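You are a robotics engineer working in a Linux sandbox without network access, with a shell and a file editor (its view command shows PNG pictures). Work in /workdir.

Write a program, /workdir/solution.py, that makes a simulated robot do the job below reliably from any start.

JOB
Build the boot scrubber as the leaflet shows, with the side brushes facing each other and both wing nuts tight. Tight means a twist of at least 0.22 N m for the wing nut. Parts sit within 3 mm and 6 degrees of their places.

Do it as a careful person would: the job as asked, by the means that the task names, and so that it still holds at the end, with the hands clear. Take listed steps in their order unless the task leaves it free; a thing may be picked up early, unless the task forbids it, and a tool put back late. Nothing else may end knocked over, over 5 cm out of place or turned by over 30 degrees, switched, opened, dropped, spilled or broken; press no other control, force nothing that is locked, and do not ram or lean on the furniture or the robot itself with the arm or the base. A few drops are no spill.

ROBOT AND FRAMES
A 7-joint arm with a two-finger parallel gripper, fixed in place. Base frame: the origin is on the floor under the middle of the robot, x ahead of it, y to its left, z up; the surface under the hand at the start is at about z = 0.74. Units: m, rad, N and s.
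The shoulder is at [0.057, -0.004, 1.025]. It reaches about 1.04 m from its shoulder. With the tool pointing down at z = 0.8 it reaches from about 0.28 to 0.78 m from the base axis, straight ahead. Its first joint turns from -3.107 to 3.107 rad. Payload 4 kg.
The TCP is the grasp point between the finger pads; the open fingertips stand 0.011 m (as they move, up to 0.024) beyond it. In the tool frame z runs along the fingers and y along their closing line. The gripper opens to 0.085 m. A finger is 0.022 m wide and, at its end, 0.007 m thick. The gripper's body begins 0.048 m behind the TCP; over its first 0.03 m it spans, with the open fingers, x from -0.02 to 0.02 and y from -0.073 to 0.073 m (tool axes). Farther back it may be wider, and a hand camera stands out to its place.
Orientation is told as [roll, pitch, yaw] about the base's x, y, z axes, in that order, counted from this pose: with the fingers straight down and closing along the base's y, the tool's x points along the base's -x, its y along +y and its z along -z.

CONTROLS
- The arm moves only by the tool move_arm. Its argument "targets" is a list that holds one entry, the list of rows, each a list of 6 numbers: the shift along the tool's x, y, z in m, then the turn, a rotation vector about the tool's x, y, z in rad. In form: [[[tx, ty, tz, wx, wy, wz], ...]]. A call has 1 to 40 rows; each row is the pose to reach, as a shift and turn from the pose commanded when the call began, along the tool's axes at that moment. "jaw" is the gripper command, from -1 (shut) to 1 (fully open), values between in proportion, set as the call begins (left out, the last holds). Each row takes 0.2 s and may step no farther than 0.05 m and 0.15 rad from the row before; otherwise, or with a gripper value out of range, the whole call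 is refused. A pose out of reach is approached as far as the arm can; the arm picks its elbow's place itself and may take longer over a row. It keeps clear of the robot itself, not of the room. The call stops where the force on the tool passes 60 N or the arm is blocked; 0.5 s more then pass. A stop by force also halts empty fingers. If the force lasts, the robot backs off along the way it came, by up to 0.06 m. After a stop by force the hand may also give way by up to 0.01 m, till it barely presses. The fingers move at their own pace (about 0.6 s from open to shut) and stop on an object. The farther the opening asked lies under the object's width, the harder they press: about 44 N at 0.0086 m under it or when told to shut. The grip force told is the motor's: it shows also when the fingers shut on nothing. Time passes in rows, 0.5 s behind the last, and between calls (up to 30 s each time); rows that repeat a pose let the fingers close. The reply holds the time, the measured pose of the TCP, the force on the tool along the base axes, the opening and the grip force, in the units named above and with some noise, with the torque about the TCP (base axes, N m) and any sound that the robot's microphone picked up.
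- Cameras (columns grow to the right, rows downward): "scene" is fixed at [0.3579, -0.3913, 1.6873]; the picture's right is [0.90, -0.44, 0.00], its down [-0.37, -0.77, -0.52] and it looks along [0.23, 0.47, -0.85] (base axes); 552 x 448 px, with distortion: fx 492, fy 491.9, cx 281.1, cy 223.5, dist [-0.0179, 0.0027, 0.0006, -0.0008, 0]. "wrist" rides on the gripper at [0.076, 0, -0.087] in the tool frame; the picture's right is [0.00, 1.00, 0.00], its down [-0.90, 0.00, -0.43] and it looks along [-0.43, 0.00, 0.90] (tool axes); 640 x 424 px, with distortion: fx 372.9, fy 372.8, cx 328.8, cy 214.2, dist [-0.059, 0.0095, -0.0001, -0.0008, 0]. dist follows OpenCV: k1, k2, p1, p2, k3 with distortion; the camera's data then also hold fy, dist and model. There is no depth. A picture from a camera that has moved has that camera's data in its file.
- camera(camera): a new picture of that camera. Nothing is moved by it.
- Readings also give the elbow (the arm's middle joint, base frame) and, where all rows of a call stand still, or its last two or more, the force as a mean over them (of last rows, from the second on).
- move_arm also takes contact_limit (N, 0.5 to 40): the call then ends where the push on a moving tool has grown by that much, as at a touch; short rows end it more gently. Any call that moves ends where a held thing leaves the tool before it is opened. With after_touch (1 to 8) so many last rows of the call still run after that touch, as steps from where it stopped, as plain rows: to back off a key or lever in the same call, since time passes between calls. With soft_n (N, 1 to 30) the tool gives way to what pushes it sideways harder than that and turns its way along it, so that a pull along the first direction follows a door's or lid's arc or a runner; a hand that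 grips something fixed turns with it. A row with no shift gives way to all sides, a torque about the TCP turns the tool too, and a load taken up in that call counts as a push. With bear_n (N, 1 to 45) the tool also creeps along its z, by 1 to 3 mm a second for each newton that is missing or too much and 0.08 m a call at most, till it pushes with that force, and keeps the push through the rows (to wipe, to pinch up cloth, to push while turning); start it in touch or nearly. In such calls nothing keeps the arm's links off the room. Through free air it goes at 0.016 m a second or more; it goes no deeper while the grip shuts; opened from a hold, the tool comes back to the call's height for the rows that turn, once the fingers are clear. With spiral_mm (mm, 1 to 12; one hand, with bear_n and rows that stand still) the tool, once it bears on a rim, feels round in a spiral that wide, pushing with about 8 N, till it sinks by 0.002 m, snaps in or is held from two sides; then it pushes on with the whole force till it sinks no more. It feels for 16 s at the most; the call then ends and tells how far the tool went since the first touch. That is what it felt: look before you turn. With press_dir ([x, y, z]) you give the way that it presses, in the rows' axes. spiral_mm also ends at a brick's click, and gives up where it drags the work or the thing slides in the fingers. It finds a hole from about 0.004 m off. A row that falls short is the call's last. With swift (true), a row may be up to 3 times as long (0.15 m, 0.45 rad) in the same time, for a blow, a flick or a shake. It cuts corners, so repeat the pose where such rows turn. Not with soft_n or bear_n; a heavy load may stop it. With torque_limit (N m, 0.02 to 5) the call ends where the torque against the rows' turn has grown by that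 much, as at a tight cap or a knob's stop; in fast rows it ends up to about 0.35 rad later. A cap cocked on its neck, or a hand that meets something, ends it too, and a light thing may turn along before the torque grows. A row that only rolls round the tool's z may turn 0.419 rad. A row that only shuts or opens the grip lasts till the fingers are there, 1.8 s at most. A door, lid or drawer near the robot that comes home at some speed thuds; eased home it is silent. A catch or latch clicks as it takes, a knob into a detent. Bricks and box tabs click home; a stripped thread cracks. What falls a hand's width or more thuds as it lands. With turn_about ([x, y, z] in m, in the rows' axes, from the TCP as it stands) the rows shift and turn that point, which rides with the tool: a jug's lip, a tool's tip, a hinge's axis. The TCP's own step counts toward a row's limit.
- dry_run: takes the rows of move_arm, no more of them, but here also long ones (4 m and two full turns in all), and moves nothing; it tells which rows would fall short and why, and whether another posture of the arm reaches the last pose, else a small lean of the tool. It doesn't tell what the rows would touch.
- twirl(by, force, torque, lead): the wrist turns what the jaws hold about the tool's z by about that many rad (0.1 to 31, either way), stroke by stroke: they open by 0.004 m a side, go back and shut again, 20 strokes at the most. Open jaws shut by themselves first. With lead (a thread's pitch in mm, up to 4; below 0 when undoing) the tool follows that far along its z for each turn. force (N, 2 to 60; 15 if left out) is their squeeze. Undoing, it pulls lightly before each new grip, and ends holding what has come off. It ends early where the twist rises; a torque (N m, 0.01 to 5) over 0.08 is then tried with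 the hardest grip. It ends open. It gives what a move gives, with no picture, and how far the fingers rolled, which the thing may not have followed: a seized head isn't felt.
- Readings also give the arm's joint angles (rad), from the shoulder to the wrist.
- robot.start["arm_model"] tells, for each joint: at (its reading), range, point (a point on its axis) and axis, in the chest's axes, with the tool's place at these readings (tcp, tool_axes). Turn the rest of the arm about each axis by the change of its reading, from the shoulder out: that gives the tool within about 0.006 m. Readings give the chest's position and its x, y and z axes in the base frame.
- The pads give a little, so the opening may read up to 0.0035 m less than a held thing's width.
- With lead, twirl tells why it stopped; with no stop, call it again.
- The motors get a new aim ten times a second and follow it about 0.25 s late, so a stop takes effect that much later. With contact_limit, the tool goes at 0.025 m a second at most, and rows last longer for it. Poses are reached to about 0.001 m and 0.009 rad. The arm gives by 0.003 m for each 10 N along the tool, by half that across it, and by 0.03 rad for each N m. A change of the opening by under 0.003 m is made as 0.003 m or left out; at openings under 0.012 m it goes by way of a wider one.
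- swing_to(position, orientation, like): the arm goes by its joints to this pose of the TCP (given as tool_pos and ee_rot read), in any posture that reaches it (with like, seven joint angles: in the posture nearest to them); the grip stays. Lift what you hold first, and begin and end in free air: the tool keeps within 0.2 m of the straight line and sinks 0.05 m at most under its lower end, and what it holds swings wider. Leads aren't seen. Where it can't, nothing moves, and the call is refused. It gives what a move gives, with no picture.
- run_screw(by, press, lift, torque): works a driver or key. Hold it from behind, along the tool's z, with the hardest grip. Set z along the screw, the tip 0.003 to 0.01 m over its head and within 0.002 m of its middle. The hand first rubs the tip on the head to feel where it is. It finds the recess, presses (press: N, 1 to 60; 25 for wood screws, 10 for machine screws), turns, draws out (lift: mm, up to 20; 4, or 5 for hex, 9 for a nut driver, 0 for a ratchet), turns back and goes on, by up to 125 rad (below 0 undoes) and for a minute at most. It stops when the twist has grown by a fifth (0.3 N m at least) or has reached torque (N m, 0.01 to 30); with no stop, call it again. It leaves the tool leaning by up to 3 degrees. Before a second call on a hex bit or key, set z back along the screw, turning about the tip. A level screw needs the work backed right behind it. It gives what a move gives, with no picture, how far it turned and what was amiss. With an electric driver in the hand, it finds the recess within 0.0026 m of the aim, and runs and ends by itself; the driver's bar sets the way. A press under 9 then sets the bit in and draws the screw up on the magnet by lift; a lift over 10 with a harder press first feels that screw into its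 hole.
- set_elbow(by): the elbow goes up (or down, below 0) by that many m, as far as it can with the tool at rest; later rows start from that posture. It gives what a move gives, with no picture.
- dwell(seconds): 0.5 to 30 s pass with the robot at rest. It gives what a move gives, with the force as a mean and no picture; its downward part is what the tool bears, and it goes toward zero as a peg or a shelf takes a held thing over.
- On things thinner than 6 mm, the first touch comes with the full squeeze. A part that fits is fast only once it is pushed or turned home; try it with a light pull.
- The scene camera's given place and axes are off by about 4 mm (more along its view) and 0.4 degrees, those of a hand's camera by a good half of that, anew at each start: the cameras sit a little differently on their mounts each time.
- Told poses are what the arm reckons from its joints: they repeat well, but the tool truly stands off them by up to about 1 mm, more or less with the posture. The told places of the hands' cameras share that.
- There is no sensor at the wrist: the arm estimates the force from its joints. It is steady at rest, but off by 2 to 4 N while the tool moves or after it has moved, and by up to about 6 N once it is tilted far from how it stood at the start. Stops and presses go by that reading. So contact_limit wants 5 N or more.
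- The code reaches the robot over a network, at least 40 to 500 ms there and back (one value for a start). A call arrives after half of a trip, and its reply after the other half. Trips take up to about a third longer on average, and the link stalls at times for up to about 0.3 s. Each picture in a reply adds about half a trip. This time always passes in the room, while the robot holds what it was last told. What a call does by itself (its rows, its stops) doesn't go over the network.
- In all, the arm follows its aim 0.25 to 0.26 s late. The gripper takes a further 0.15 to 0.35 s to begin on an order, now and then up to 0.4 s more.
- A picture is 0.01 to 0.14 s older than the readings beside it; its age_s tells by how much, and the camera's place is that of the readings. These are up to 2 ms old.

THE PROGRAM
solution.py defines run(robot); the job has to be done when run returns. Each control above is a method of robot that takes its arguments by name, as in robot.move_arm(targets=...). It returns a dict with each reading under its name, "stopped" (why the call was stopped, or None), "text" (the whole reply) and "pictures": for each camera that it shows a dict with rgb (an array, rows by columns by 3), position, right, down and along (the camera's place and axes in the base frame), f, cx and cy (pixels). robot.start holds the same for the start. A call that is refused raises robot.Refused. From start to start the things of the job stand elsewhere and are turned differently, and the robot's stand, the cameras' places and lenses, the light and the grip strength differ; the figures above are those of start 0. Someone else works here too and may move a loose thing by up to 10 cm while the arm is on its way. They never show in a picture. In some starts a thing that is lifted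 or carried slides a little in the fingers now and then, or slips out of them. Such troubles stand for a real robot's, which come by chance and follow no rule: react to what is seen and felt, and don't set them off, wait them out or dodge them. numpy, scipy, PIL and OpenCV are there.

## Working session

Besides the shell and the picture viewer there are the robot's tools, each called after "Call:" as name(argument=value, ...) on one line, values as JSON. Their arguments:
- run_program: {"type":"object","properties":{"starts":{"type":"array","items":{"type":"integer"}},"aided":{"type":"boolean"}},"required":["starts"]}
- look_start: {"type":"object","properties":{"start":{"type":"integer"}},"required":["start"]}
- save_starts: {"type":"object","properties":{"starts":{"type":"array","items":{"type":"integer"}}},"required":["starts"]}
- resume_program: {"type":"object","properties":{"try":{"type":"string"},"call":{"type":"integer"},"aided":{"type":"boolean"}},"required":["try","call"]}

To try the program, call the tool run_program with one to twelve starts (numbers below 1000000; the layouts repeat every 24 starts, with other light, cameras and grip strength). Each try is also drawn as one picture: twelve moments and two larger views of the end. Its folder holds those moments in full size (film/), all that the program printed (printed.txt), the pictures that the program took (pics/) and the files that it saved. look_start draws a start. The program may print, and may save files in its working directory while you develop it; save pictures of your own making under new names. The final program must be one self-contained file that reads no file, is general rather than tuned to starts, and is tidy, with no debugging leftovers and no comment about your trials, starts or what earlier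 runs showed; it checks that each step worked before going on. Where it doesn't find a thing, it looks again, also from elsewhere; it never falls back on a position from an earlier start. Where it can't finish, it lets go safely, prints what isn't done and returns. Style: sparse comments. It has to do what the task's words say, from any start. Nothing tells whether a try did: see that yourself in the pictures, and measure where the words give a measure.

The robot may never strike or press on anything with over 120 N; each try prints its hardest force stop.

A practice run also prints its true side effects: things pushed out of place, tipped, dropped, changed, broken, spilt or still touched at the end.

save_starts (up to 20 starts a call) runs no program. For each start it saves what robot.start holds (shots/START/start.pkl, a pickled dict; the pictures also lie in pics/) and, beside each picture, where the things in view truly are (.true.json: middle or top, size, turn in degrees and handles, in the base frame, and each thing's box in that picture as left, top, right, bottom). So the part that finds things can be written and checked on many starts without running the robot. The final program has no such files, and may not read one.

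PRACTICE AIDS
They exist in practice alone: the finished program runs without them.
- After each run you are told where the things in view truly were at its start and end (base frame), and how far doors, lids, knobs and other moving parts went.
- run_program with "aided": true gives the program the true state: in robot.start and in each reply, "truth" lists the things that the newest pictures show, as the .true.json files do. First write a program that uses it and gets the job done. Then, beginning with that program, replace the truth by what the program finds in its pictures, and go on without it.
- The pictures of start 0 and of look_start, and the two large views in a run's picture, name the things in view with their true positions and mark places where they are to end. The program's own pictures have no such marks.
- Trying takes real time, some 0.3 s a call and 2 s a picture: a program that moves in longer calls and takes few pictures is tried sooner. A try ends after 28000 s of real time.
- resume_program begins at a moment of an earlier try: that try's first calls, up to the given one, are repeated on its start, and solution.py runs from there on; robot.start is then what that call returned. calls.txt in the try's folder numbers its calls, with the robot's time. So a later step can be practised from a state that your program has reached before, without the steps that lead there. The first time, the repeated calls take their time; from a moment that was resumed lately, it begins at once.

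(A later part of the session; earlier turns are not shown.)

View /workdir/v/a.png

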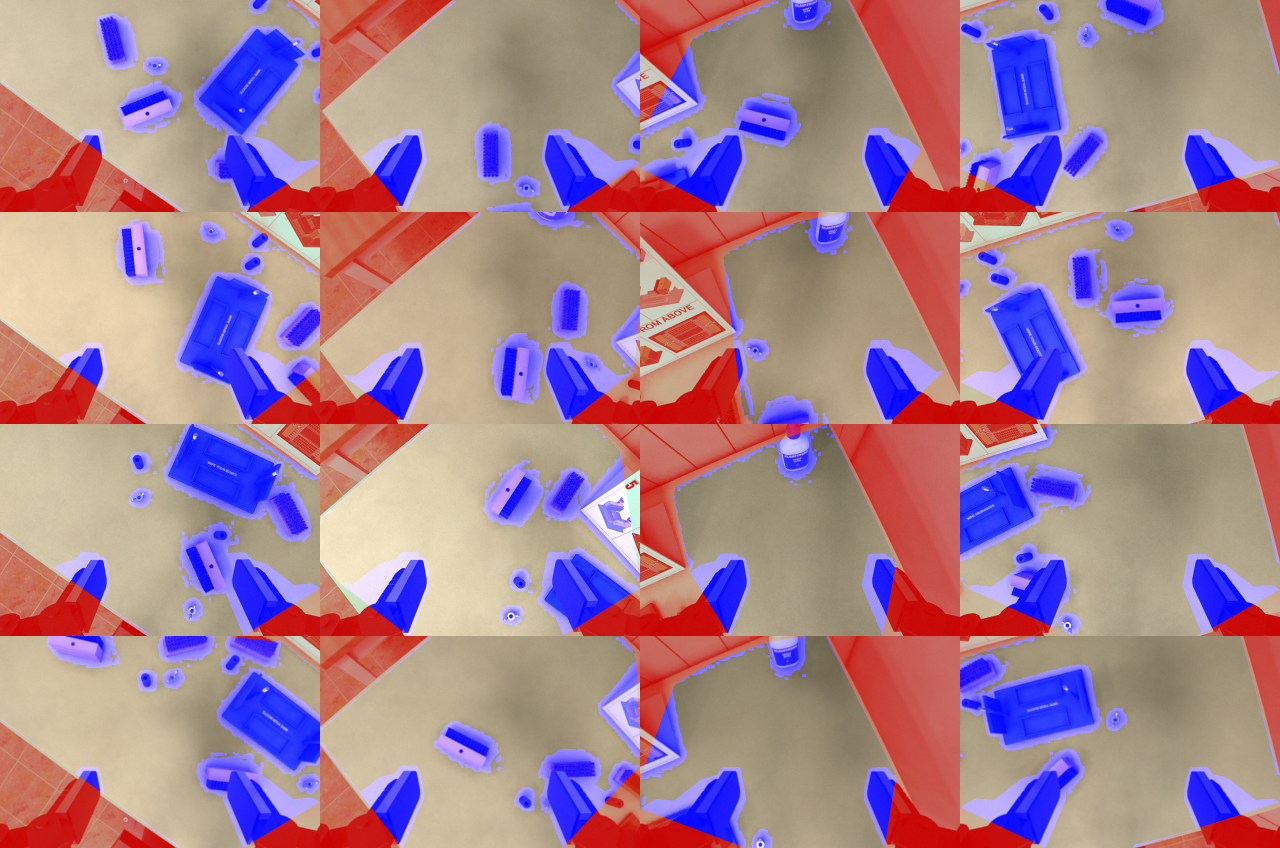

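```bash
cd /workdir/dev; ls -la; cat mk.sh; cat a_geom.py
```

```text
total 188
drwxr-xr-x 2 agent agent  4096 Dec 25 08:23 .
drwxr-xr-x 8 agent agent  4096 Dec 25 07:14 ..
-rw-r--r-- 1 agent agent  9537 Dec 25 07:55 a_geom.py
-rw-r--r-- 1 agent agent 15248 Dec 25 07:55 b_see.py
-rw-r--r-- 1 agent agent  6342 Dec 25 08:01 c_arm.py
-rw-r--r-- 1 agent agent 53072 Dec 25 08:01 clean.py
-rw-r--r-- 1 agent agent  1994 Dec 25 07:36 colors.py
-rw-r--r-- 1 agent agent  7443 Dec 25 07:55 d_bench.py
-rw-r--r-- 1 agent agent  7733 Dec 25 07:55 e_plan.py
-rw-r--r-- 1 agent agent  6769 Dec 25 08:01 f_job.py
-rw-r--r-- 1 agent agent  4659 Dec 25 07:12 fit0.py
-rw-r--r-- 1 agent agent  3814 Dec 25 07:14 lib0.py
-rw-r--r-- 1 agent agent  2647 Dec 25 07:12 meas.py
-rw-r--r-- 1 agent agent  1499 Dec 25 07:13 meas2.py
-rwxr-xr-x 1 agent agent   271 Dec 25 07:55 mk.sh
-rw-r--r-- 1 agent agent   927 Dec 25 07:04 mont.py
-rw-r--r-- 1 agent agent   724 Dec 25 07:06 reach.py
-rw-r--r-- 1 agent agent   955 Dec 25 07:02 sheet.py
-rw-r--r-- 1 agent agent   853 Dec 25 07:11 shots.py
-rw-r--r-- 1 agent agent  1143 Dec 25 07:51 t2.py
-rw-r--r-- 1 agent agent   574 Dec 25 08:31 t3.py
-rw-r--r-- 1 agent agent  2303 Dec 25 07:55 tsee.py
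-rw-r--r-- 1 agent agent  1130 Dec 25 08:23 tv.py
-rw-r--r-- 1 agent agent   544 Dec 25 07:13 x.npy
-rw-r--r-- 1 agent agent  3924 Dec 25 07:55 z_debug.py
#!/bin/bash
cd /workdir/dev
cat a_geom.py b_see.py c_arm.py d_bench.py e_plan.py f_job.py > clean.py
if [ "$1" = final ]; then cp clean.py ../solution.py; else cat clean.py z_debug.py > ../solution.py; fi
python3 -c "
import ast;ast.parse(open('../solution.py').read())"
"""Builds the boot scrubber: sole brushes, riser sleeves, side brushes, wing nuts.

Parts are found in the hand camera's pictures by fitting solid models to colours and edges.
Poses are 4 x 4 matrices in the base frame; units are m, rad and N.
"""
from collections import namedtuple
from functools import cached_property, lru_cache
from itertools import product

import cv2
import numpy as np
from numpy.linalg import inv, norm
from scipy.spatial.transform import Rotation

PI = np.pi
TABLE_Z = 0.74
MM = 0.001


class Setback(Exception):
    """A step did not work out and has to be tried afresh."""


def frame(shift=(0, 0, 0), turn=(0, 0, 0)):
    pose = np.eye(4)
    pose[:3, :3] = cv2.Rodrigues(np.array(turn, float))[0]
    pose[:3, 3] = shift
    return pose


def spun(angle):
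    return frame(turn=(0, 0, angle))


def raised(pose, height):
    return frame((0, 0, height)) @ pose


def backed(tool, distance):
    return tool @ frame((0, 0, -distance))


def placed(pose, points):
    return np.asarray(points) @ pose[:3, :3].T + pose[:3, 3]


def nudged(pose, about, step):
    """The pose after a shift and turn told in the frame `about`."""
    return about @ frame(step[:3], step[3:]) @ inv(about) @ pose


def offset(start, end):
    """Shift and rotation vector from one pose to another, in the axes of the first."""
    change = inv(start) @ end
    return np.r_[change[:3, 3], Rotation.from_matrix(change[:3, :3]).as_rotvec()]


def apart(one, other):
    step = offset(one, other)
    return norm(step[:3]), norm(step[3:])


def wrap(angle):
    return (angle + PI) % (2 * PI) - PI


def heading(vector):
    return np.arctan2(vector[1], vector[0])


def unit(vector):
    return vector / np.maximum(norm(vector, axis=-1, keepdims=True), 1e-12)


# ---------------------------------------------------------------- shapes

TABLE, GREEN, WOOD, BROWN, BLACK, STEEL, HIDDEN = range(7)

# How well a pixel of each colour (columns) agrees with a material (rows).
AGREEMENT = np.array([
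    [1.0, -1.0, -1.0, -1.0, -1.0, -1.0, 0],
    [-1.0, 1.0, -0.5, -0.5, 0.0, 0.0, 0],
    [-1.0, -1.0, 1.0, 0.3, -0.7, -0.7, 0],
    [-1.0, -1.0, 0.0, 1.0, 0.0, -0.7, 0],
    [-1.0, -0.7, -1.0, -0.3, 1.0, 0.3, 0],
    [-0.2, -0.3, -0.3, -0.3, 0.2, 1.0, 0],
], np.float32)


class Solid:
    """A convex outline (in mm, counter-clockwise) drawn out along one axis.

    With a pitch, its edges are sampled that finely for fitting. A bore only marks its mouths.
    """

    def __init__(self, stuff, outline, low, high, axis=2, pitch=None, bore=False):
        self.stuff, self.bore = stuff, bore
        outline = np.array(outline, float) * MM
        sides = np.roll(outline, -1, 0) - outline
        normals = np.insert(unit(sides[:, ::-1] * [1, -1]), axis, 0, 1)
        bottom, top = (np.insert(outline, axis, level * MM, 1) for level in (low, high))
        up = np.eye(3)[axis]
        self.corners = np.vstack([bottom, top])
        self.planes = np.vstack([np.c_[normals, -(normals * bottom).sum(1)], [*up, -high * MM], [*-up, low * MM]])
        lines = []
        for i in range(len(outline) if pitch else 0):
            for ring, cap in ((bottom, -up), (top, up)):
                lines.append((ring[i], ring[(i + 1) % len(ring)], cap if bore else normals[i], cap))
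            if not bore:
                lines.append((bottom[i], top[i], normals[i - 1], normals[i]))
        samples = []
        for start, end, left, right in lines:
            count = int(np.ceil(norm(end - start) / (pitch * MM)))
            samples += [[start + (end - start) * (k + 0.5) / count, unit(end - start), left, right]
                        for k in range(count)]
        self.edges = np.array(samples).reshape(-1, 4, 3)

    def at(self, pose):
        """A copy that stands elsewhere and only hides or hinders."""
        copy = object.__new__(Solid)
        copy.stuff, copy.bore, copy.edges = self.stuff, self.bore, self.edges[:0]
        copy.corners, copy.planes = placed(pose, self.corners), self.planes @ inv(pose)
        return copy

    def distance(self, points):
        return (points @ self.planes[:, :3].T + self.planes[:, 3]).max(-1)

    def hides(self, eye, points):
        gap = self.planes[:, :3] @ eye + self.planes[:, 3] + 0.2 * MM
        rate = (points - eye) @ self.planes[:, :3].T
        cross = -gap / np.where(np.abs(rate) < 1e-9, 1e-9, rate)
        enter = np.where(rate < 0, cross, 0).max(1)
        return enter < np.minimum(np.where(rate >= 0, cross, 1).min(1), 1)


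def box(stuff, xs, ys, zs, pitch=None):
    (x0, x1), (y0, y1) = sorted(xs), sorted(ys)
    return Solid(stuff, [(x0, y0), (x1, y0), (x1, y1), (x0, y1)], *zs, pitch=pitch)


def rod(stuff, radius, zs, x=0, **more):
    angles = np.arange(24) * PI / 12
    return Solid(stuff, np.c_[x + radius * np.cos(angles), radius * np.sin(angles)], *zs, **more)


class Model:
    """A rigid thing. Its origin lies in its underside, z points up when it stands as it should."""

    def __init__(self, name, solids, seeds):
        self.name, self.parts, self.seeds = name, solids, seeds
        self.solids = [solid for solid in solids if not solid.bore]
        self.edges = np.concatenate([solid.edges for solid in solids])
        self.corners = np.vstack([solid.corners for solid in self.solids])
        self.middles = np.array([solid.corners.mean(0) for solid in self.solids])
        self.splits = np.cumsum([len(solid.corners) for solid in self.solids])[:-1]
        self.cloud = np.vstack([self.corners, self.edges[::2, 0]])
        self.size = np.ptp(self.corners, axis=0)
        self.middle = self.corners.min(0) + self.size / 2

    def among(self, things, pose):
        """The model at this pose together with things that hide parts of it."""
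        others = [solid.at(inv(pose) @ thing.pose) for thing in things for solid in thing.model.solids]
        return Model(self.name, self.parts + others, self.seeds)

    def resting(self, turn, x=0.0, y=0.0):
        """The pose on the table in which the middle is over x, y."""
        pose = frame() @ turn
        pose[:3, 3] = 0
        middle = placed(pose, self.middle)
        pose[:3, 3] = x - middle[0], y - middle[1], TABLE_Z - placed(pose, self.corners)[:, 2].min()
        return pose


PLATE_TOP, STUD_TOP, STUD_X, POCKET_Y = 12 * MM, 111 * MM, 92 * MM, 40 * MM
WING = np.array([(8, 3), (15, 3), (21.5, 15), (19.5, 20.5), (15.5, 22), (11, 20), (7.3, 12)])


def base_solids():
    solids = [box(GREEN, (-120, 120), (-72, 72), (0, 11.7), 5)]
    for s in (1, -1):
        solids += [box(GREEN, (107 * s, 113 * s), (-45, 45), (11.7, 66), 5),
                   box(GREEN, (-59.4, 59.4), (15.5 * s, 64.7 * s), (11.7, 16.7), 6),
                   rod(GREEN, 4, (11.7, 97), 92 * s),
                   rod(STEEL, 4, (97.3, 110.2), 92 * s, pitch=1.2),
                   rod(STEEL, 3, (110.2, 111.2), 92 * s, pitch=1.2)]
    return solids


BASE = Model("base", base_solids(), [GREEN])
SOLE = Model("sole brush", [box(WOOD, (-55, 55), (-19.8, 19.8), (0, 16), 2),
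                            box(BROWN, (-50, 50), (-17, 17), (16, 38), 8)], [WOOD, BROWN])
SIDE = Model("side brush", [box(WOOD, (-59.9, 59.9), (-14, 14), (0, 45), 3),
                            box(BLACK, (-53, 53), (-38, -14), (5, 40), 12),
                            rod(BLACK, 4.75, (0, 45), pitch=0.7, bore=True)], [WOOD])
SLEEVE = Model("riser sleeve", [rod(BLACK, 11, (0, 40), pitch=2),
                                rod(BLACK, 4.9, (0, 40), pitch=2, bore=True)], [BLACK])
NUT = Model("wing nut", [rod(STEEL, 9.5, (0, 11.8), pitch=1.3),
                         Solid(STEEL, WING, -1.9, 1.9, axis=1, pitch=1.5),
                         Solid(STEEL, WING[::-1] * [-1, 1], -1.9, 1.9, axis=1, pitch=1.5),
                         rod(STEEL, 4.3, (0.4, 11.4), pitch=1.2, bore=True)], [STEEL])


def finger_reach(width):
    """How far the fingertips stand beyond the TCP at this opening."""
    return 0.024 - 0.057 + np.sqrt(0.057 ** 2 - (width / 2 - 0.006) ** 2)


def finger_solids(width):
    half, tip = width / 2 / MM, finger_reach(width) / MM
    solids = []
    for s in (1, -1):
        pad = [(half, tip), (half, tip - 40), (half + 9, tip - 40), (half + 8, tip)]
        back = [(half + 7, tip - 8), (half + 7, tip - 50), (half + 30, tip - 60), (half + 15, tip - 12)]
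        link = [(half + 1, tip - 40), (6, -78), (half + 38, tip - 72), (half + 22, tip - 38)]
        for outline, span in ((pad, 11.5), (back, 12), (link, 20)):
            solids.append(Solid(HIDDEN, (np.array(outline) * [s, 1])[::s], -span, span, axis=0))
    return solids




@lru_cache(maxsize=None)
def hand_cloud(width):
    """Points on the skin of fingers, gripper, camera and wrist, in the tool frame."""
    solids = finger_solids(width) + [box(HIDDEN, (-38, 38), (-45, 45), (-150, -78)),
                                     box(HIDDEN, (-20, 20), (-25, 25), (-78, -48)),
                                     box(HIDDEN, (38, 100), (-30, 30), (-125, -76)),
                                     rod(HIDDEN, 48, (-330, -150))]
    points = []
    for solid in solids:
        ends = solid.corners.reshape(2, -1, 3)
        pitch = 0.005 if solid.corners[:, 2].max() > -0.02 else 0.01
        for i in range(ends.shape[1]):
            across = np.linspace(ends[:, i - 1], ends[:, i], int(norm(ends[0, i] - ends[0, i - 1]) / pitch) + 2)
            points.append(np.linspace(across[:, 0], across[:, 1], int(norm(ends[1, i] - ends[0, i]) / pitch) + 2))
    return np.vstack([sheet.reshape(-1, 3) for sheet in points])
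```

```bash
cd /workdir/dev; cat b_see.py
```

```text
# ---------------------------------------------------------------- seeing

def log_colours(rgb):
    """Red and blue against green, and brightness, all as logarithms."""
    logs = np.log(cv2.GaussianBlur(rgb.astype(np.float32), (0, 0), 1.0) + 8)
    return logs[..., 0] - logs[..., 1], logs[..., 2] - logs[..., 1], logs[..., 1]


def table_tint(picture):
    """The commonest colour among the brighter pixels."""
    red, blue, light = log_colours(picture["rgb"])
    bright = light > np.median(light) - 0.2
    counts, reds, blues = np.histogram2d(red[bright], blue[bright], 60, [(-0.2, 0.4), (-0.5, 0.1)])
    i, j = np.unravel_index(cv2.blur(counts, (3, 3)).argmax(), counts.shape)
    near = bright & (np.hypot(red - reds[i], blue - blues[j]) < 0.04)
    return np.array([np.median(values[near]) for values in (red, blue, light)])


def grown(mask, pixels):
    disc = cv2.getStructuringElement(cv2.MORPH_ELLIPSE, (2 * pixels + 1,) * 2)
    return cv2.dilate(mask.astype(np.uint8), disc) > 0


def patches(mask, least):
    """The connected patches of a mask that have at least so many pixels."""
    count, labels, stats, _ = cv2.connectedComponentsWithStats(mask.astype(np.uint8))
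    return [labels == i for i in range(1, count) if stats[i, cv2.CC_STAT_AREA] >= least]


def hull(mask):
    filled = np.zeros(mask.shape, np.uint8)
    if mask.any():
        cv2.fillConvexPoly(filled, cv2.convexHull(cv2.findNonZero(mask.astype(np.uint8))), 1)
    return filled > 0


class View:
    """One picture of the hand camera. `screens` are the solids that ride with the tool and hide things."""

    def __init__(self, picture, tool, screens, tint, mount):
        self.picture, self.tool, self.screens, self.tint = picture, tool, screens, tint
        self.told = frame(picture["position"])
        self.told[:3, :3] = np.transpose([picture["right"], picture["down"], picture["along"]])
        self.eye = self.told @ mount
        self.shape = picture["rgb"].shape[:2]
        self.lens = np.array([[picture["f"], 0, picture["cx"]], [0, picture["fy"], picture["cy"]], [0, 0, 1]])
        self.scale = picture["f"] / (self.eye[2, 3] - TABLE_Z)
        self.smooth = cv2.GaussianBlur(picture["rgb"].astype(np.float32), (0, 0), 0.7)

    def project(self, points, eye=None):
        eye = self.eye if eye is None else eye
        local = (points - eye[:3, 3]) @ eye[:3, :3]
        x, y = np.clip(local[:, :2] / np.maximum(local[:, 2:], 0.005), -2, 2).T
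        k1, k2, p1, p2, k3 = self.picture["dist"]
        rr = x * x + y * y
        gain = 1 + rr * (k1 + rr * (k2 + rr * k3))
        bent = np.stack([x * gain + 2 * p1 * x * y + p2 * (rr + 2 * x * x),
                         y * gain + 2 * p2 * x * y + p1 * (rr + 2 * y * y)], 1)
        return bent * self.lens.diagonal()[:2] + self.lens[:2, 2]

    def ray(self, pixel):
        x, y = cv2.undistortPoints(np.array([[pixel]], float), self.lens, np.array(self.picture["dist"], float))[0, 0]
        return unit(self.eye[:3, :3] @ [x, y, 1])

    def at_height(self, pixel, z):
        ray = self.ray(pixel)
        return self.eye[:3, 3] + ray * (z - self.eye[2, 3]) / min(ray[2], -0.05)

    def sample(self, image, pixels, outside):
        u, v = np.round(pixels).astype(int).T
        inside = (u >= 2) & (v >= 2) & (u < self.shape[1] - 2) & (v < self.shape[0] - 2)
        return np.where(inside, image[v * inside, u * inside], outside)

    def cover(self, solids, pose):
        mask = np.zeros(self.shape, np.uint8)
        for solid in solids:
            pixels = np.round(self.project(placed(pose, solid.corners))).astype(np.int32)
            cv2.fillConvexPoly(mask, cv2.convexHull(pixels), 1)
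        return mask > 0

    @cached_property
    def hand(self):
        return grown(self.cover(self.screens, self.tool), 4)

    @cached_property
    def colours(self):
        red, blue, light = (values - tint for values, tint in zip(log_colours(self.picture["rgb"]), self.tint))
        plain = (np.abs(red) < 0.05) & (np.abs(blue) < 0.05) & (light > -0.7)
        if plain.mean() > 0.05:
            light = light - np.median(light[plain])
        colours = np.full(self.shape, TABLE, np.uint8)
        colours[blue > 0.055] = STEEL
        colours[(light < -0.9) | ((light < -0.65) & (blue > 0.04))] = BLACK
        colours[(red < -0.15) & (blue < 0.1)] = GREEN
        warm = (red > 0.085) & (red - blue > 0.15)
        colours[warm] = np.where((light < -1.0) | (red > 0.33), BROWN, WOOD)[warm]
        colours[self.hand] = HIDDEN
        return colours

    @cached_property
    def foreign(self):
        """The leaflet and other big pale things."""
        pale = cv2.morphologyEx((self.colours == STEEL).astype(np.uint8), cv2.MORPH_OPEN, np.ones((5, 5), np.uint8))
        return sum(map(hull, patches(grown(pale, 4), (0.055 * self.scale) ** 2)), np.zeros(self.shape, bool))

    @cached_property
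    def top(self):
        table = cv2.erode((self.colours == TABLE).astype(np.uint8), np.ones((7, 7), np.uint8))
        return hull(sum(patches(table, 6000), np.zeros(self.shape, bool))) & ~self.foreign

    def match(self, model, pose, colours):
        """Summed agreement of the model's colours with the picture, pixels seen, pixels in all."""
        pixels = self.project(placed(pose, model.corners))
        low = np.floor(pixels.min(0)).astype(int)
        high = np.ceil(pixels.max(0)).astype(int) + 1
        if (high - low).max() > 1200:
            return 0.0, 0, 1
        drawn = np.zeros((high - low)[::-1], np.uint8)
        outlines = np.split(np.round((pixels - low) * 8).astype(np.int32), model.splits)
        for i in np.argsort(-norm(placed(pose, model.middles) - self.eye[:3, 3], axis=1)):
            cv2.fillConvexPoly(drawn, cv2.convexHull(outlines[i]), model.solids[i].stuff, shift=3)
        (u0, v0), (u1, v1) = (np.clip(corner, 0, self.shape[::-1]) for corner in (low, high))
        inside = drawn[max(v0 - low[1], 0):max(v1 - low[1], 0), max(u0 - low[0], 0):max(u1 - low[0], 0)]
        if inside.size == 0:
            return 0.0, 0, 1
        pairs = np.bincount((inside * 7 + colours[v0:v1, u0:u1]).ravel(), minlength=42).reshape(6, 7)[1:]
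        return float((pairs * AGREEMENT[1:]).sum()), pairs[:, :HIDDEN].sum(), max(np.count_nonzero(drawn), 1)

    def agreement(self, model, pose):
        """Mean agreement of the model's colours with the picture, and the share of it that is in sight."""
        agreement, seen, whole = self.match(model, pose, self.colours)
        return agreement / max(seen, 1), seen / whole

    def visible_edges(self, model, pose):
        """Edge samples of the model that show: points in its frame, pixels, and normals in the picture."""
        eye = placed(inv(pose), self.eye[:3, 3])
        points, tangents, left, right = model.edges.transpose(1, 0, 2)
        front_left, front_right = ((normal * (eye - points)).sum(1) > 0 for normal in (left, right))
        bend = (left * right).sum(1)
        keep = np.where((bend > 0.6) & (bend < 0.9999), front_left != front_right, front_left | front_right)
        points, tangents = points[keep], tangents[keep]
        pixels = self.project(placed(pose, points))
        along = self.project(placed(pose, points + 1e-4 * tangents)) - pixels
        keep = ~self.sample(self.hand, pixels, True)
        for solid in model.solids:
            keep &= ~solid.hides(eye, points)
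        return points[keep], pixels[keep], unit(along[keep])[:, ::-1] * [1, -1]

    def find_edges(self, pixels, normals, reach):
        """Distance along each normal to the likeliest edge, and how clear that edge is (0 to 1)."""
        steps = np.arange(-reach - 1, reach + 1.01, 0.5)
        across = normals[:, ::-1] * [1, -1]
        profile = 0
        for side in (-1, 0, 1):
            grid = ((pixels + side * across)[:, None] + steps[:, None] * normals[:, None]).astype(np.float32)
            profile = profile + cv2.remap(self.smooth, grid, None, cv2.INTER_CUBIC, borderMode=cv2.BORDER_REPLICATE)
        slope = norm(profile[:, 2:] - profile[:, :-2], axis=2) / 3
        before, here, after, steps = slope[:, :-2], slope[:, 1:-1], slope[:, 2:], steps[2:-2]
        peaks = here * (here >= before) * (here >= after)
        best = np.arange(len(pixels)), (np.sqrt(peaks) * np.exp(-(steps / reach) ** 2)).argmax(1)
        curve = np.minimum(before[best] - 2 * here[best] + after[best], -1e-6)
        fraction = np.clip(0.25 * (before[best] - after[best]) / curve, -0.25, 0.25)
        return steps[best[1]] + fraction, np.clip((peaks[best] - 3) / 10, 0, 1)


# How far a pose may give in each of its six freedoms, in m and rad.
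ON_TABLE = np.array([0.02, 0.02, 0, 0, 0, 0.3])
IN_HAND = np.array([0.004, 0.001, 0.003, 0.005, 0.06, 0.01])
MOUNT = np.array([0.003, 0.003, 0.003, 0.003, 0.003, 0.003])


def upright_at(model, pose):
    return frame(placed(pose, model.middle))


def fit_edges(views, model, pose, give, about=None, reaches=(6, 4, 3, 2), mount=None):
    """Pose that lays the model's edges on those in the pictures, and the share of edges that agree.

    Given a mount, the camera's seat on the hand is fitted as well and returned in place of the share.
    """
    about = upright_at(model, pose) if about is None else about
    spread = np.r_[give, np.zeros(6) if mount is None else MOUNT]
    free = np.flatnonzero(spread)
    state, share = np.zeros(12), 0.0

    def pixels_of(view, points, state):
        eye = view.eye if mount is None else view.told @ mount @ frame(state[6:9], state[9:])
        return view.project(placed(nudged(pose, about, state[:6]), points), eye)

    for reach in reaches:
        found = []
        for view in views:
            points, _, normals = view.visible_edges(model, nudged(pose, about, state[:6]))
            if len(points) > 5:
                pixels = pixels_of(view, points, state)
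                slopes = [((pixels_of(view, points, state + 1e-6 * np.eye(12)[k]) - pixels) * normals).sum(1) / 1e-6
                          for k in free]
                found.append(np.c_[(*view.find_edges(pixels, normals, reach), *slopes)])
        if not found:
            break
        found = np.vstack(found)
        misses, clear, slopes = found[:, 0], found[:, 1], found[:, 2:]
        stiffness, step = 4 / spread[free] ** 2, np.zeros(len(free))
        for _ in range(6):
            weights = clear / (1 + ((misses - slopes @ step) / max(0.5, reach / 4)) ** 2)
            step = np.linalg.solve(slopes.T @ (slopes * weights[:, None]) + np.diag(stiffness),
                                   slopes.T @ (weights * misses) - stiffness * state[free])
        state[free] += step
        share = float(np.mean(np.sqrt(clear) * (np.abs(misses - slopes @ step) < 1)))
    fitted = nudged(pose, about, state[:6])
    return (fitted, share) if mount is None else (fitted, mount @ frame(state[6:9], state[9:]))


def climb(score, model, pose, steps, axes=None, halvings=3):
    """Pattern search for the pose with the highest score, turning about the model's middle."""
    best, steps = score(pose), np.array(steps, float)
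    for _ in range(halvings + 1):
        for _ in range(8):
            before = best
            for k, sign in product(np.flatnonzero(steps), (1, -1)):
                about = upright_at(model, pose)
                if axes is not None:
                    about[:3, :3] = axes
                trial = nudged(pose, about, sign * steps[k] * np.eye(6)[k])
                value = score(trial)
                if value > best:
                    best, pose = value, trial
            if best == before:
                break
        steps /= 2
    return best, pose


class Thing:
    def __init__(self, model, pose, merit=0.0):
        self.model, self.pose, self.merit = model, pose, merit

    @property
    def middle(self):
        return placed(self.pose, self.model.middle)

    @property
    def solids(self):
        return [solid.at(self.pose) for solid in self.model.solids]

    @property
    def stands(self):
        return self.pose[2, 2] > 0.99 and abs(self.pose[2, 3] - TABLE_Z) < 0.004


def lay_over(view, model, pixel, colours, rest):
    """The pose near a pixel that agrees best with the picture, and its share of matching edges."""
    def score(pose):
        return view.match(model, pose, colours)[0]

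    x, y, _ = view.at_height(pixel, placed(model.resting(rest), model.middle)[2])
    poses = [model.resting(spun(yaw) @ rest, x, y) for yaw in np.arange(20) * PI / 10]
    if model is not NUT:  # steel mirrors the table, so its colours say little
        step = model.size.min() / 4
        climbs = [climb(score, model, pose, (step, step, 0, 0, 0, 0.15)) for pose in sorted(poses, key=score)[-3:]]
        poses = [max(climbs, key=lambda found: found[0])[1]]
    reach = max(4, 0.003 * view.scale)
    fits = [fit_edges([view], model, pose, ON_TABLE, reaches=(reach, 0.7 * reach, 2)) for pose in poses]
    return max(fits, key=lambda fit: fit[1])


def small_patches(mask, most):
    _, labels, stats, _ = cv2.connectedComponentsWithStats(mask.astype(np.uint8))
    return mask & (stats[:, cv2.CC_STAT_AREA] < most)[labels]


def densest(seeds, blur):
    _, peak, _, pixel = cv2.minMaxLoc(cv2.GaussianBlur(seeds.astype(np.float32), (0, 0), blur))
    return pixel if peak > 0.2 else None


def find_base(view, model):
    """The base as a picture shows it, if it does."""
    pixel = densest((view.colours == GREEN) & view.top, 0.04 * view.scale)
    if pixel is None:
        return None
    pose, share = lay_over(view, model, pixel, view.colours, frame())
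    agreement, sight = view.agreement(model, pose)
    return Thing(BASE, pose, sight * share) if sight > 0.4 and agreement > 0.6 else None


def find_parts(view, colours):
    """Parts that lie on the table. What has been explained is blanked out in `colours`."""
    things = []
    for models, least_agreement, least_share in (([SOLE, SIDE], 0.55, 0.4), ([SLEEVE], 0.35, 0.6), ([NUT], -0.1, 0.55)):
        _, girth, length = view.scale * np.sort(models[0].size)
        blobs = (colours != TABLE) & (colours != HIDDEN) & ~view.foreign
        seeds = np.isin(colours, models[0].seeds) & view.top & small_patches(blobs, 7 * girth * length)
        for _ in range(6):
            pixel = densest(seeds, 0.4 * girth)
            if pixel is None:
                break
            fits = [(model, *lay_over(view, model, pixel, colours, frame())) for model in models]
            model, pose, share = max(fits, key=lambda fit: view.match(fit[0], fit[1], colours)[0])
            agreement, seen, whole = view.match(model, pose, colours)
            cover = grown(view.cover(model.solids, pose), 3)
            ring = colours[grown(cover, 5) & ~cover]
            alone = np.sum(ring == TABLE) / max(np.sum(ring != HIDDEN), 1)
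            seeds &= ~cover & (cv2.circle(np.zeros(view.shape, np.uint8), pixel, int(girth / 2), 1, -1) == 0)
            if seen > 0.7 * whole and agreement > least_agreement * seen and share > least_share and alone > 0.65:
                things.append(Thing(model, pose, (seen / whole) ** 3 * share * np.sqrt(view.scale)))
                things[-1].debug = agreement / seen, seen / whole, share, alone
                colours[cover] = HIDDEN
    return things
```

```bash
cd /workdir/dev; cat c_arm.py d_bench.py
```

```text
# ---------------------------------------------------------------- the arm

SHOULDER = np.array([0.06, 0.0, 1.025])
UPPER_ARM, FOREARM, HAND = 0.421, 0.314, 0.309
REACH = 0.722
ROLL_RANGE = 2.8
CAMERA = np.array([0.076, 0.0, -0.087])
OPEN = 0.085
TRAVEL_Z, TRAVEL_RADIUS = 0.95, 0.66
DOWN = np.diag([1.0, -1.0, -1.0, 1.0])


def from_polar(radius, bearing, height, lean_x=0.0, lean_y=0.0, roll=0.0):
    """A tool pose told about the shoulder. Without lean and roll it points down, the camera outermost."""
    leaning = frame((radius, 0, height), (lean_x, lean_y, 0))
    return frame((*SHOULDER[:2], 0), (0, 0, bearing)) @ leaning @ spun(roll) @ DOWN


def to_polar(tool):
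    out = tool[:3, 3] - SHOULDER
    axes = (spun(-heading(out)) @ tool)[:3, :3]
    lean = unit(np.cross([0, 0, -1], axes[:, 2])) * np.arccos(np.clip(-axes[2, 2], -1, 1))
    roll = heading(frame(turn=-lean)[:3, :3] @ axes[:, 0])
    return np.array([norm(out[:2]), heading(out), tool[2, 3], *lean[:2], roll])


def radius_of(pose):
    return norm(pose[:2, 3] - SHOULDER[:2])


def wrist_of(tool):
    return tool[:3, 3] - HAND * tool[:3, 2] - SHOULDER


def within_reach(tool):
    """The pose, drawn toward the shoulder as far as need be."""
    wrist = wrist_of(tool)
    excess = max(norm(wrist[:2]) - np.sqrt(REACH ** 2 - wrist[2] ** 2), 0)
    return frame((*(-excess * unit(wrist[:2])), 0)) @ tool


def reachable(tool):
    wrist = wrist_of(tool)
    span = norm(wrist)
    if not 0.255 < span <= REACH or abs(to_polar(tool)[5]) > ROLL_RANGE:
        return False
    slope = np.arcsin(wrist[2] / span) - np.arccos((span ** 2 + FOREARM ** 2 - UPPER_ARM ** 2) / (2 * span * FOREARM))
    forearm = np.r_[np.cos(slope) * unit(wrist[:2]), np.sin(slope)]
    return forearm @ tool[:3, 2] > np.cos(1.95)


class Arm:
    """Moves the tool and keeps track of the pose last commanded, from which the rows are counted."""

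    def __init__(self, robot):
        self.robot = robot
        self.held, self.held_width = None, 0.0
        self.read(robot.start)

    def read(self, reply, aim=None):
        """Takes in a reply. The aim is drawn toward the measured pose, the less the longer it has held good."""
        self.tool = frame(reply["tool_pos"])
        self.tool[:3, :3] = Rotation.from_euler("xyz", reply["ee_rot"]).as_matrix() @ np.diag([-1, 1, -1])
        self.width, self.moment = reply["grip_width"], np.array(reply["moment"])
        self.last_joint = reply["joint angles"][6]
        if aim is None:
            self.aim, self.age = self.tool, 1
        else:
            self.age += 1
            miss = offset(aim, self.tool)
            gains = np.where(np.abs(miss) > np.repeat([0.0018, 0.015], 3), 1, max(1 / self.age, 0.12))
            self.aim = nudged(aim, aim, gains * miss)
        if self.held and (self.width < self.held_width - 0.004 or reply["grip_force"] < 5):
            name, self.held = self.held.model.name, None
            raise Setback(f"the {name} slipped out of the fingers")

    @property
    def roll(self):
        return self.last_joint + wrap(to_polar(self.tool)[5] - self.last_joint)

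    def follow(self, poses, opening=None, **options):
        """Runs through the poses and tells whether it got to the last."""
        if opening is not None:
            options["jaw"] = float(np.clip(2 * opening / OPEN - 1, -1, 1))
        first = self.aim
        while poses:
            count = 1 + next((i for i, pose in enumerate(poses[:39]) if apart(first, pose)[1] > 2.6), 39)
            part, poses = poses[:count], poses[count:]
            reply = self.robot.move_arm(targets=[[offset(first, pose).tolist() for pose in part]], **options)
            if reply["stopped"] or "out of reach" in reply["text"]:
                aim = None
                if "on the row's line" in reply["text"]:
                    way = offset(first, part[-1])
                    gone = placed(inv(first), reply["tool_pos"]) @ way[:3] / (way[:3] @ way[:3])
                    aim = nudged(first, first, gone * way)
                self.read(reply, aim)
                return False
            first = part[-1]
            self.read(reply, first)
        return True

    def line(self, goal, step=0.02, **options):
        way = offset(self.aim, goal)
        count = int(max(norm(way[:3]) / step, norm(way[3:]) / 0.12)) + 1
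        return self.follow([nudged(self.aim, self.aim, way * k / count) for k in range(1, count + 1)], **options)

    def reach(self, goal, **options):
        if not self.line(goal, **options):
            raise Setback("the arm was stopped on its way")

    def rise(self, height):
        self.line(within_reach(raised(self.aim, max(height - self.aim[2, 3], 0))))

    def grip(self, opening):
        self.follow([self.aim], opening)

    def travel(self, goal, opening=None):
        """Up, in, round the shoulder, out and down, never rolling through the last joint's stop."""
        start, end = to_polar(self.aim), to_polar(goal)
        start[5] = self.roll
        corners = [start, end]
        shift, turn = apart(self.aim, goal)
        if shift > 0.02 or turn > 0.3 or abs(start[5] - end[5]) > 1:
            high = [np.r_[ends[:2], max(ends[2], TRAVEL_Z), ends[3:]] for ends in corners]
            drawn_in = [np.r_[min(ends[0], TRAVEL_RADIUS), ends[1:]] for ends in high]
            corners = [start, high[0], *drawn_in, high[1], end]
        poses = [self.aim]
        for here, there in zip(corners, corners[1:]):
            fine = [within_reach(from_polar(*polar)) for polar in np.linspace(here, there, 120)]
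            pace = 0.04 if min(here[2], there[2]) >= TRAVEL_Z else 0.025
            for pose, after in zip(fine, fine[1:] + [None]):
                if after is None or np.any(np.array(apart(poses[-1], after)) > (pace, 0.14)):
                    poses += [pose] if max(apart(poses[-1], pose)) > 1e-4 else []
        if not self.follow(poses[1:] + poses[-1:], opening):
            raise Setback("the arm was stopped on its way")
        if apart(self.tool, poses[-1])[0] > 0.004:
            self.reach(poses[-1])

    def twist(self):
        """The steady torque about the vertical."""
        self.read(self.robot.dwell(seconds=0.5), self.aim)
        return self.moment[2]

    def picture(self):
        return self.robot.camera(camera="wrist")["pictures"]["wrist"]


# ---------------------------------------------------------------- what is known of the table

# Camera places over the table: radius and bearing from the shoulder, outward lean.
SURVEY = [(0.46, -0.26, 0.0), (0.70, -0.42, 0.12), (0.70, 0.21, 0.12), (0.70, 0.84, 0.12), (0.46, 0.61, 0.0)]
SECOND_SURVEY = [(0.40, 1.2, 0.0), (0.66, 1.2, 0.2), (0.72, 0.52, 0.3), (0.72, -0.1, 0.3), (0.66, -0.8, 0.2),
                 (0.40, -0.8, 0.0), (0.36, 0.2, 0.0), (0.56, 0.2, 0.0)]
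CELL, MAP_CORNER, MAP_SHAPE = 0.005, np.array([-0.2, -0.9]), (320, 400)
BASE_GIVE = np.array([0.004, 0.004, 0.001, 0.002, 0.002, 0.03])


def lookout(radius, bearing, lean):
    tool = from_polar(radius, bearing, 1.22, lean_y=-0.44 - lean)
    return tool @ frame(-CAMERA)


class Bench:
    def __init__(self, arm):
        self.arm = arm
        self.tint, self.mount = None, np.eye(4)
        self.base, self.fitted, self.loose = None, [], []
        self.cells = np.c_[np.indices(MAP_SHAPE).reshape(2, -1).T * CELL + MAP_CORNER, np.full(np.prod(MAP_SHAPE), TABLE_Z)]
        self.bare = np.zeros(MAP_SHAPE, bool)
        self.skyline = np.zeros(MAP_SHAPE)

    @property
    def assembly(self):
        return BASE.among(self.fitted, np.eye(4))

    def look(self):
        picture, held = self.arm.picture(), self.arm.held
        self.tint = table_tint(picture) if self.tint is None else self.tint
        screens = finger_solids(self.arm.width) + (held.solids if held else [])
        return View(picture, self.arm.tool, screens, self.tint, self.mount)

    def again(self, view, screens=None):
        return View(view.picture, view.tool, screens or view.screens, self.tint, self.mount)

    def look_from(self, tool):
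        self.arm.travel(within_reach(tool), None if self.arm.held else OPEN)
        return self.look()

    def over_base(self, height, roll):
        return from_polar(*to_polar(self.base)[:2], height, roll=roll)

    def first_survey(self):
        places = SURVEY if self.arm.tool[1, 3] < 0 else SURVEY[::-1]
        views = [self.look_from(lookout(*place)) for place in places]
        self.locate_base(views)
        self.calibrate()
        for view in views:
            self.note(self.again(view))

    def locate_base(self, views=()):
        found = [base for base in (find_base(view, self.assembly) for view in views) if base]
        places = [] if self.base is None else [self.over_base(1.1, 0.0)]
        for tool in places + [lookout(*place) for place in SURVEY + SECOND_SURVEY]:
            if not found:
                found = list(filter(None, [find_base(self.look_from(tool), self.assembly)]))
        if not found:
            raise Setback("the base is nowhere to be seen")
        pose = max(found, key=lambda base: base.merit).pose
        flipped = self.base is not None and pose[:3, 0] @ self.base[:3, 0] < 0
        self.base = pose @ spun(PI * flipped)

    def calibrate(self):
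        """Finds how the camera sits on the hand, from pictures of the base taken all round."""
        for _ in range(3):
            views = [self.look_from(self.over_base(height, roll))
                     for height, roll in ((0.95, -2.1), (1.02, -0.7), (0.92, 0.8), (0.97, 2.2))]
            self.base, self.mount = fit_edges(views, BASE, self.base, ON_TABLE, reaches=(12, 8, 5, 3, 2, 2),
                                              mount=np.eye(4))
            if all(fit_edges([self.again(view)], BASE, self.base, BASE_GIVE / 100, reaches=(2,))[1] > 0.35
                   for view in views):
                return
            self.mount = np.eye(4)
            self.locate_base(views[-1:])
        raise Setback("the pictures of the base do not agree")

    def refit_base(self, view):
        """Brings the base's pose up to date from a close picture; tells whether it showed well enough."""
        assembly = self.assembly
        _, rough = climb(lambda pose: view.match(assembly, pose, view.colours)[0], BASE, self.base,
                         (0.016, 0.016, 0, 0, 0, 0.12), halvings=4)
        fits = [fit_edges([view], assembly, pose, BASE_GIVE, reaches=(7, 4, 3, 2)) for pose in (self.base, rough)]
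        pose, share = fits[1] if fits[1][1] > fits[0][1] + 0.05 else fits[0]
        good = share > 0.35 and view.agreement(assembly, pose)[0] > 0.6
        if good:
            self.base = frame(pose[:3, 3], (0, 0, heading(pose[:3, 0])))
        return good

    def note(self, view):
        """Updates the loose parts and the map of bare table from a picture."""
        assembly = self.assembly
        agreement, sight = view.agreement(assembly, self.base)
        if sight > 0.15 and agreement < 0.4:
            self.locate_base([view])
        colours = view.colours.copy()
        colours[grown(view.cover(assembly.solids, self.base), 4)] = HIDDEN
        known = []
        for thing in self.loose:
            agreement, seen, whole = view.match(thing.model, thing.pose, colours)
            if seen < 0.5 * whole or agreement > (-0.1 if thing.model is NUT else 0.2) * seen:
                known.append(Thing(thing.model, thing.pose, 0.9 * thing.merit))
        self.loose = []
        for thing in sorted(known + find_parts(view, colours), key=lambda thing: -thing.merit):
            if all(norm(thing.middle - other.middle) > (thing.model.size.min() + other.model.size.min()) / 2.4
                   for other in self.loose):
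                self.loose.append(thing)
        self.map_table(view)

    def map_table(self, view):
        """What has never shown as bare table is taken to rise steeply from its outline."""
        self.bare |= view.sample((view.colours == TABLE) & view.top, view.project(self.cells), False).reshape(MAP_SHAPE)
        covered = self.bare.astype(np.uint8)
        for thing in self.things:
            outline = np.round((placed(thing.pose, thing.model.corners)[:, :2] - MAP_CORNER) / CELL).astype(np.int32)
            cv2.fillConvexPoly(covered, cv2.convexHull(outline[:, ::-1].copy()), 1)
        unknown = cv2.morphologyEx(1 - covered, cv2.MORPH_OPEN, np.ones((9, 9), np.uint8))
        self.bare |= unknown == 0
        self.skyline = np.minimum(3 * CELL * cv2.distanceTransform(unknown, cv2.DIST_L2, 5), 0.3)

    @property
    def things(self):
        return [Thing(self.assembly, self.base)] + self.loose

    def search(self, model):
        """Looks round, first where the hand is, until such a part shows."""
        here = to_polar(self.arm.tool)
        for place in [(np.clip(here[0], 0.36, 0.72), here[1], 0.0)] + SURVEY + SECOND_SURVEY:
            self.note(self.look_from(lookout(*place)))
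            if any(thing.model is model for thing in self.loose):
                return
        raise Setback(f"no {model.name} is to be seen")

    def clearance(self, points, things):
        """The least gap between the points and the table, what rises from it, and these things."""
        i, j = np.clip(np.round((points[:, :2] - MAP_CORNER) / CELL).astype(int), 0, np.array(MAP_SHAPE) - 1).T
        gap = (points[:, 2] - TABLE_Z - self.skyline[i, j]).min() + 0.004
        points = points[points[:, 2] < TABLE_Z + 0.15]
        for thing in things:
            local = placed(inv(thing.pose), points)
            local = local[np.all(np.abs(local - thing.model.middle) < thing.model.size / 2 + 0.03, axis=1)]
            if len(local):
                gap = min(gap, *(solid.distance(local).min() for solid in thing.model.solids))
        return gap
```

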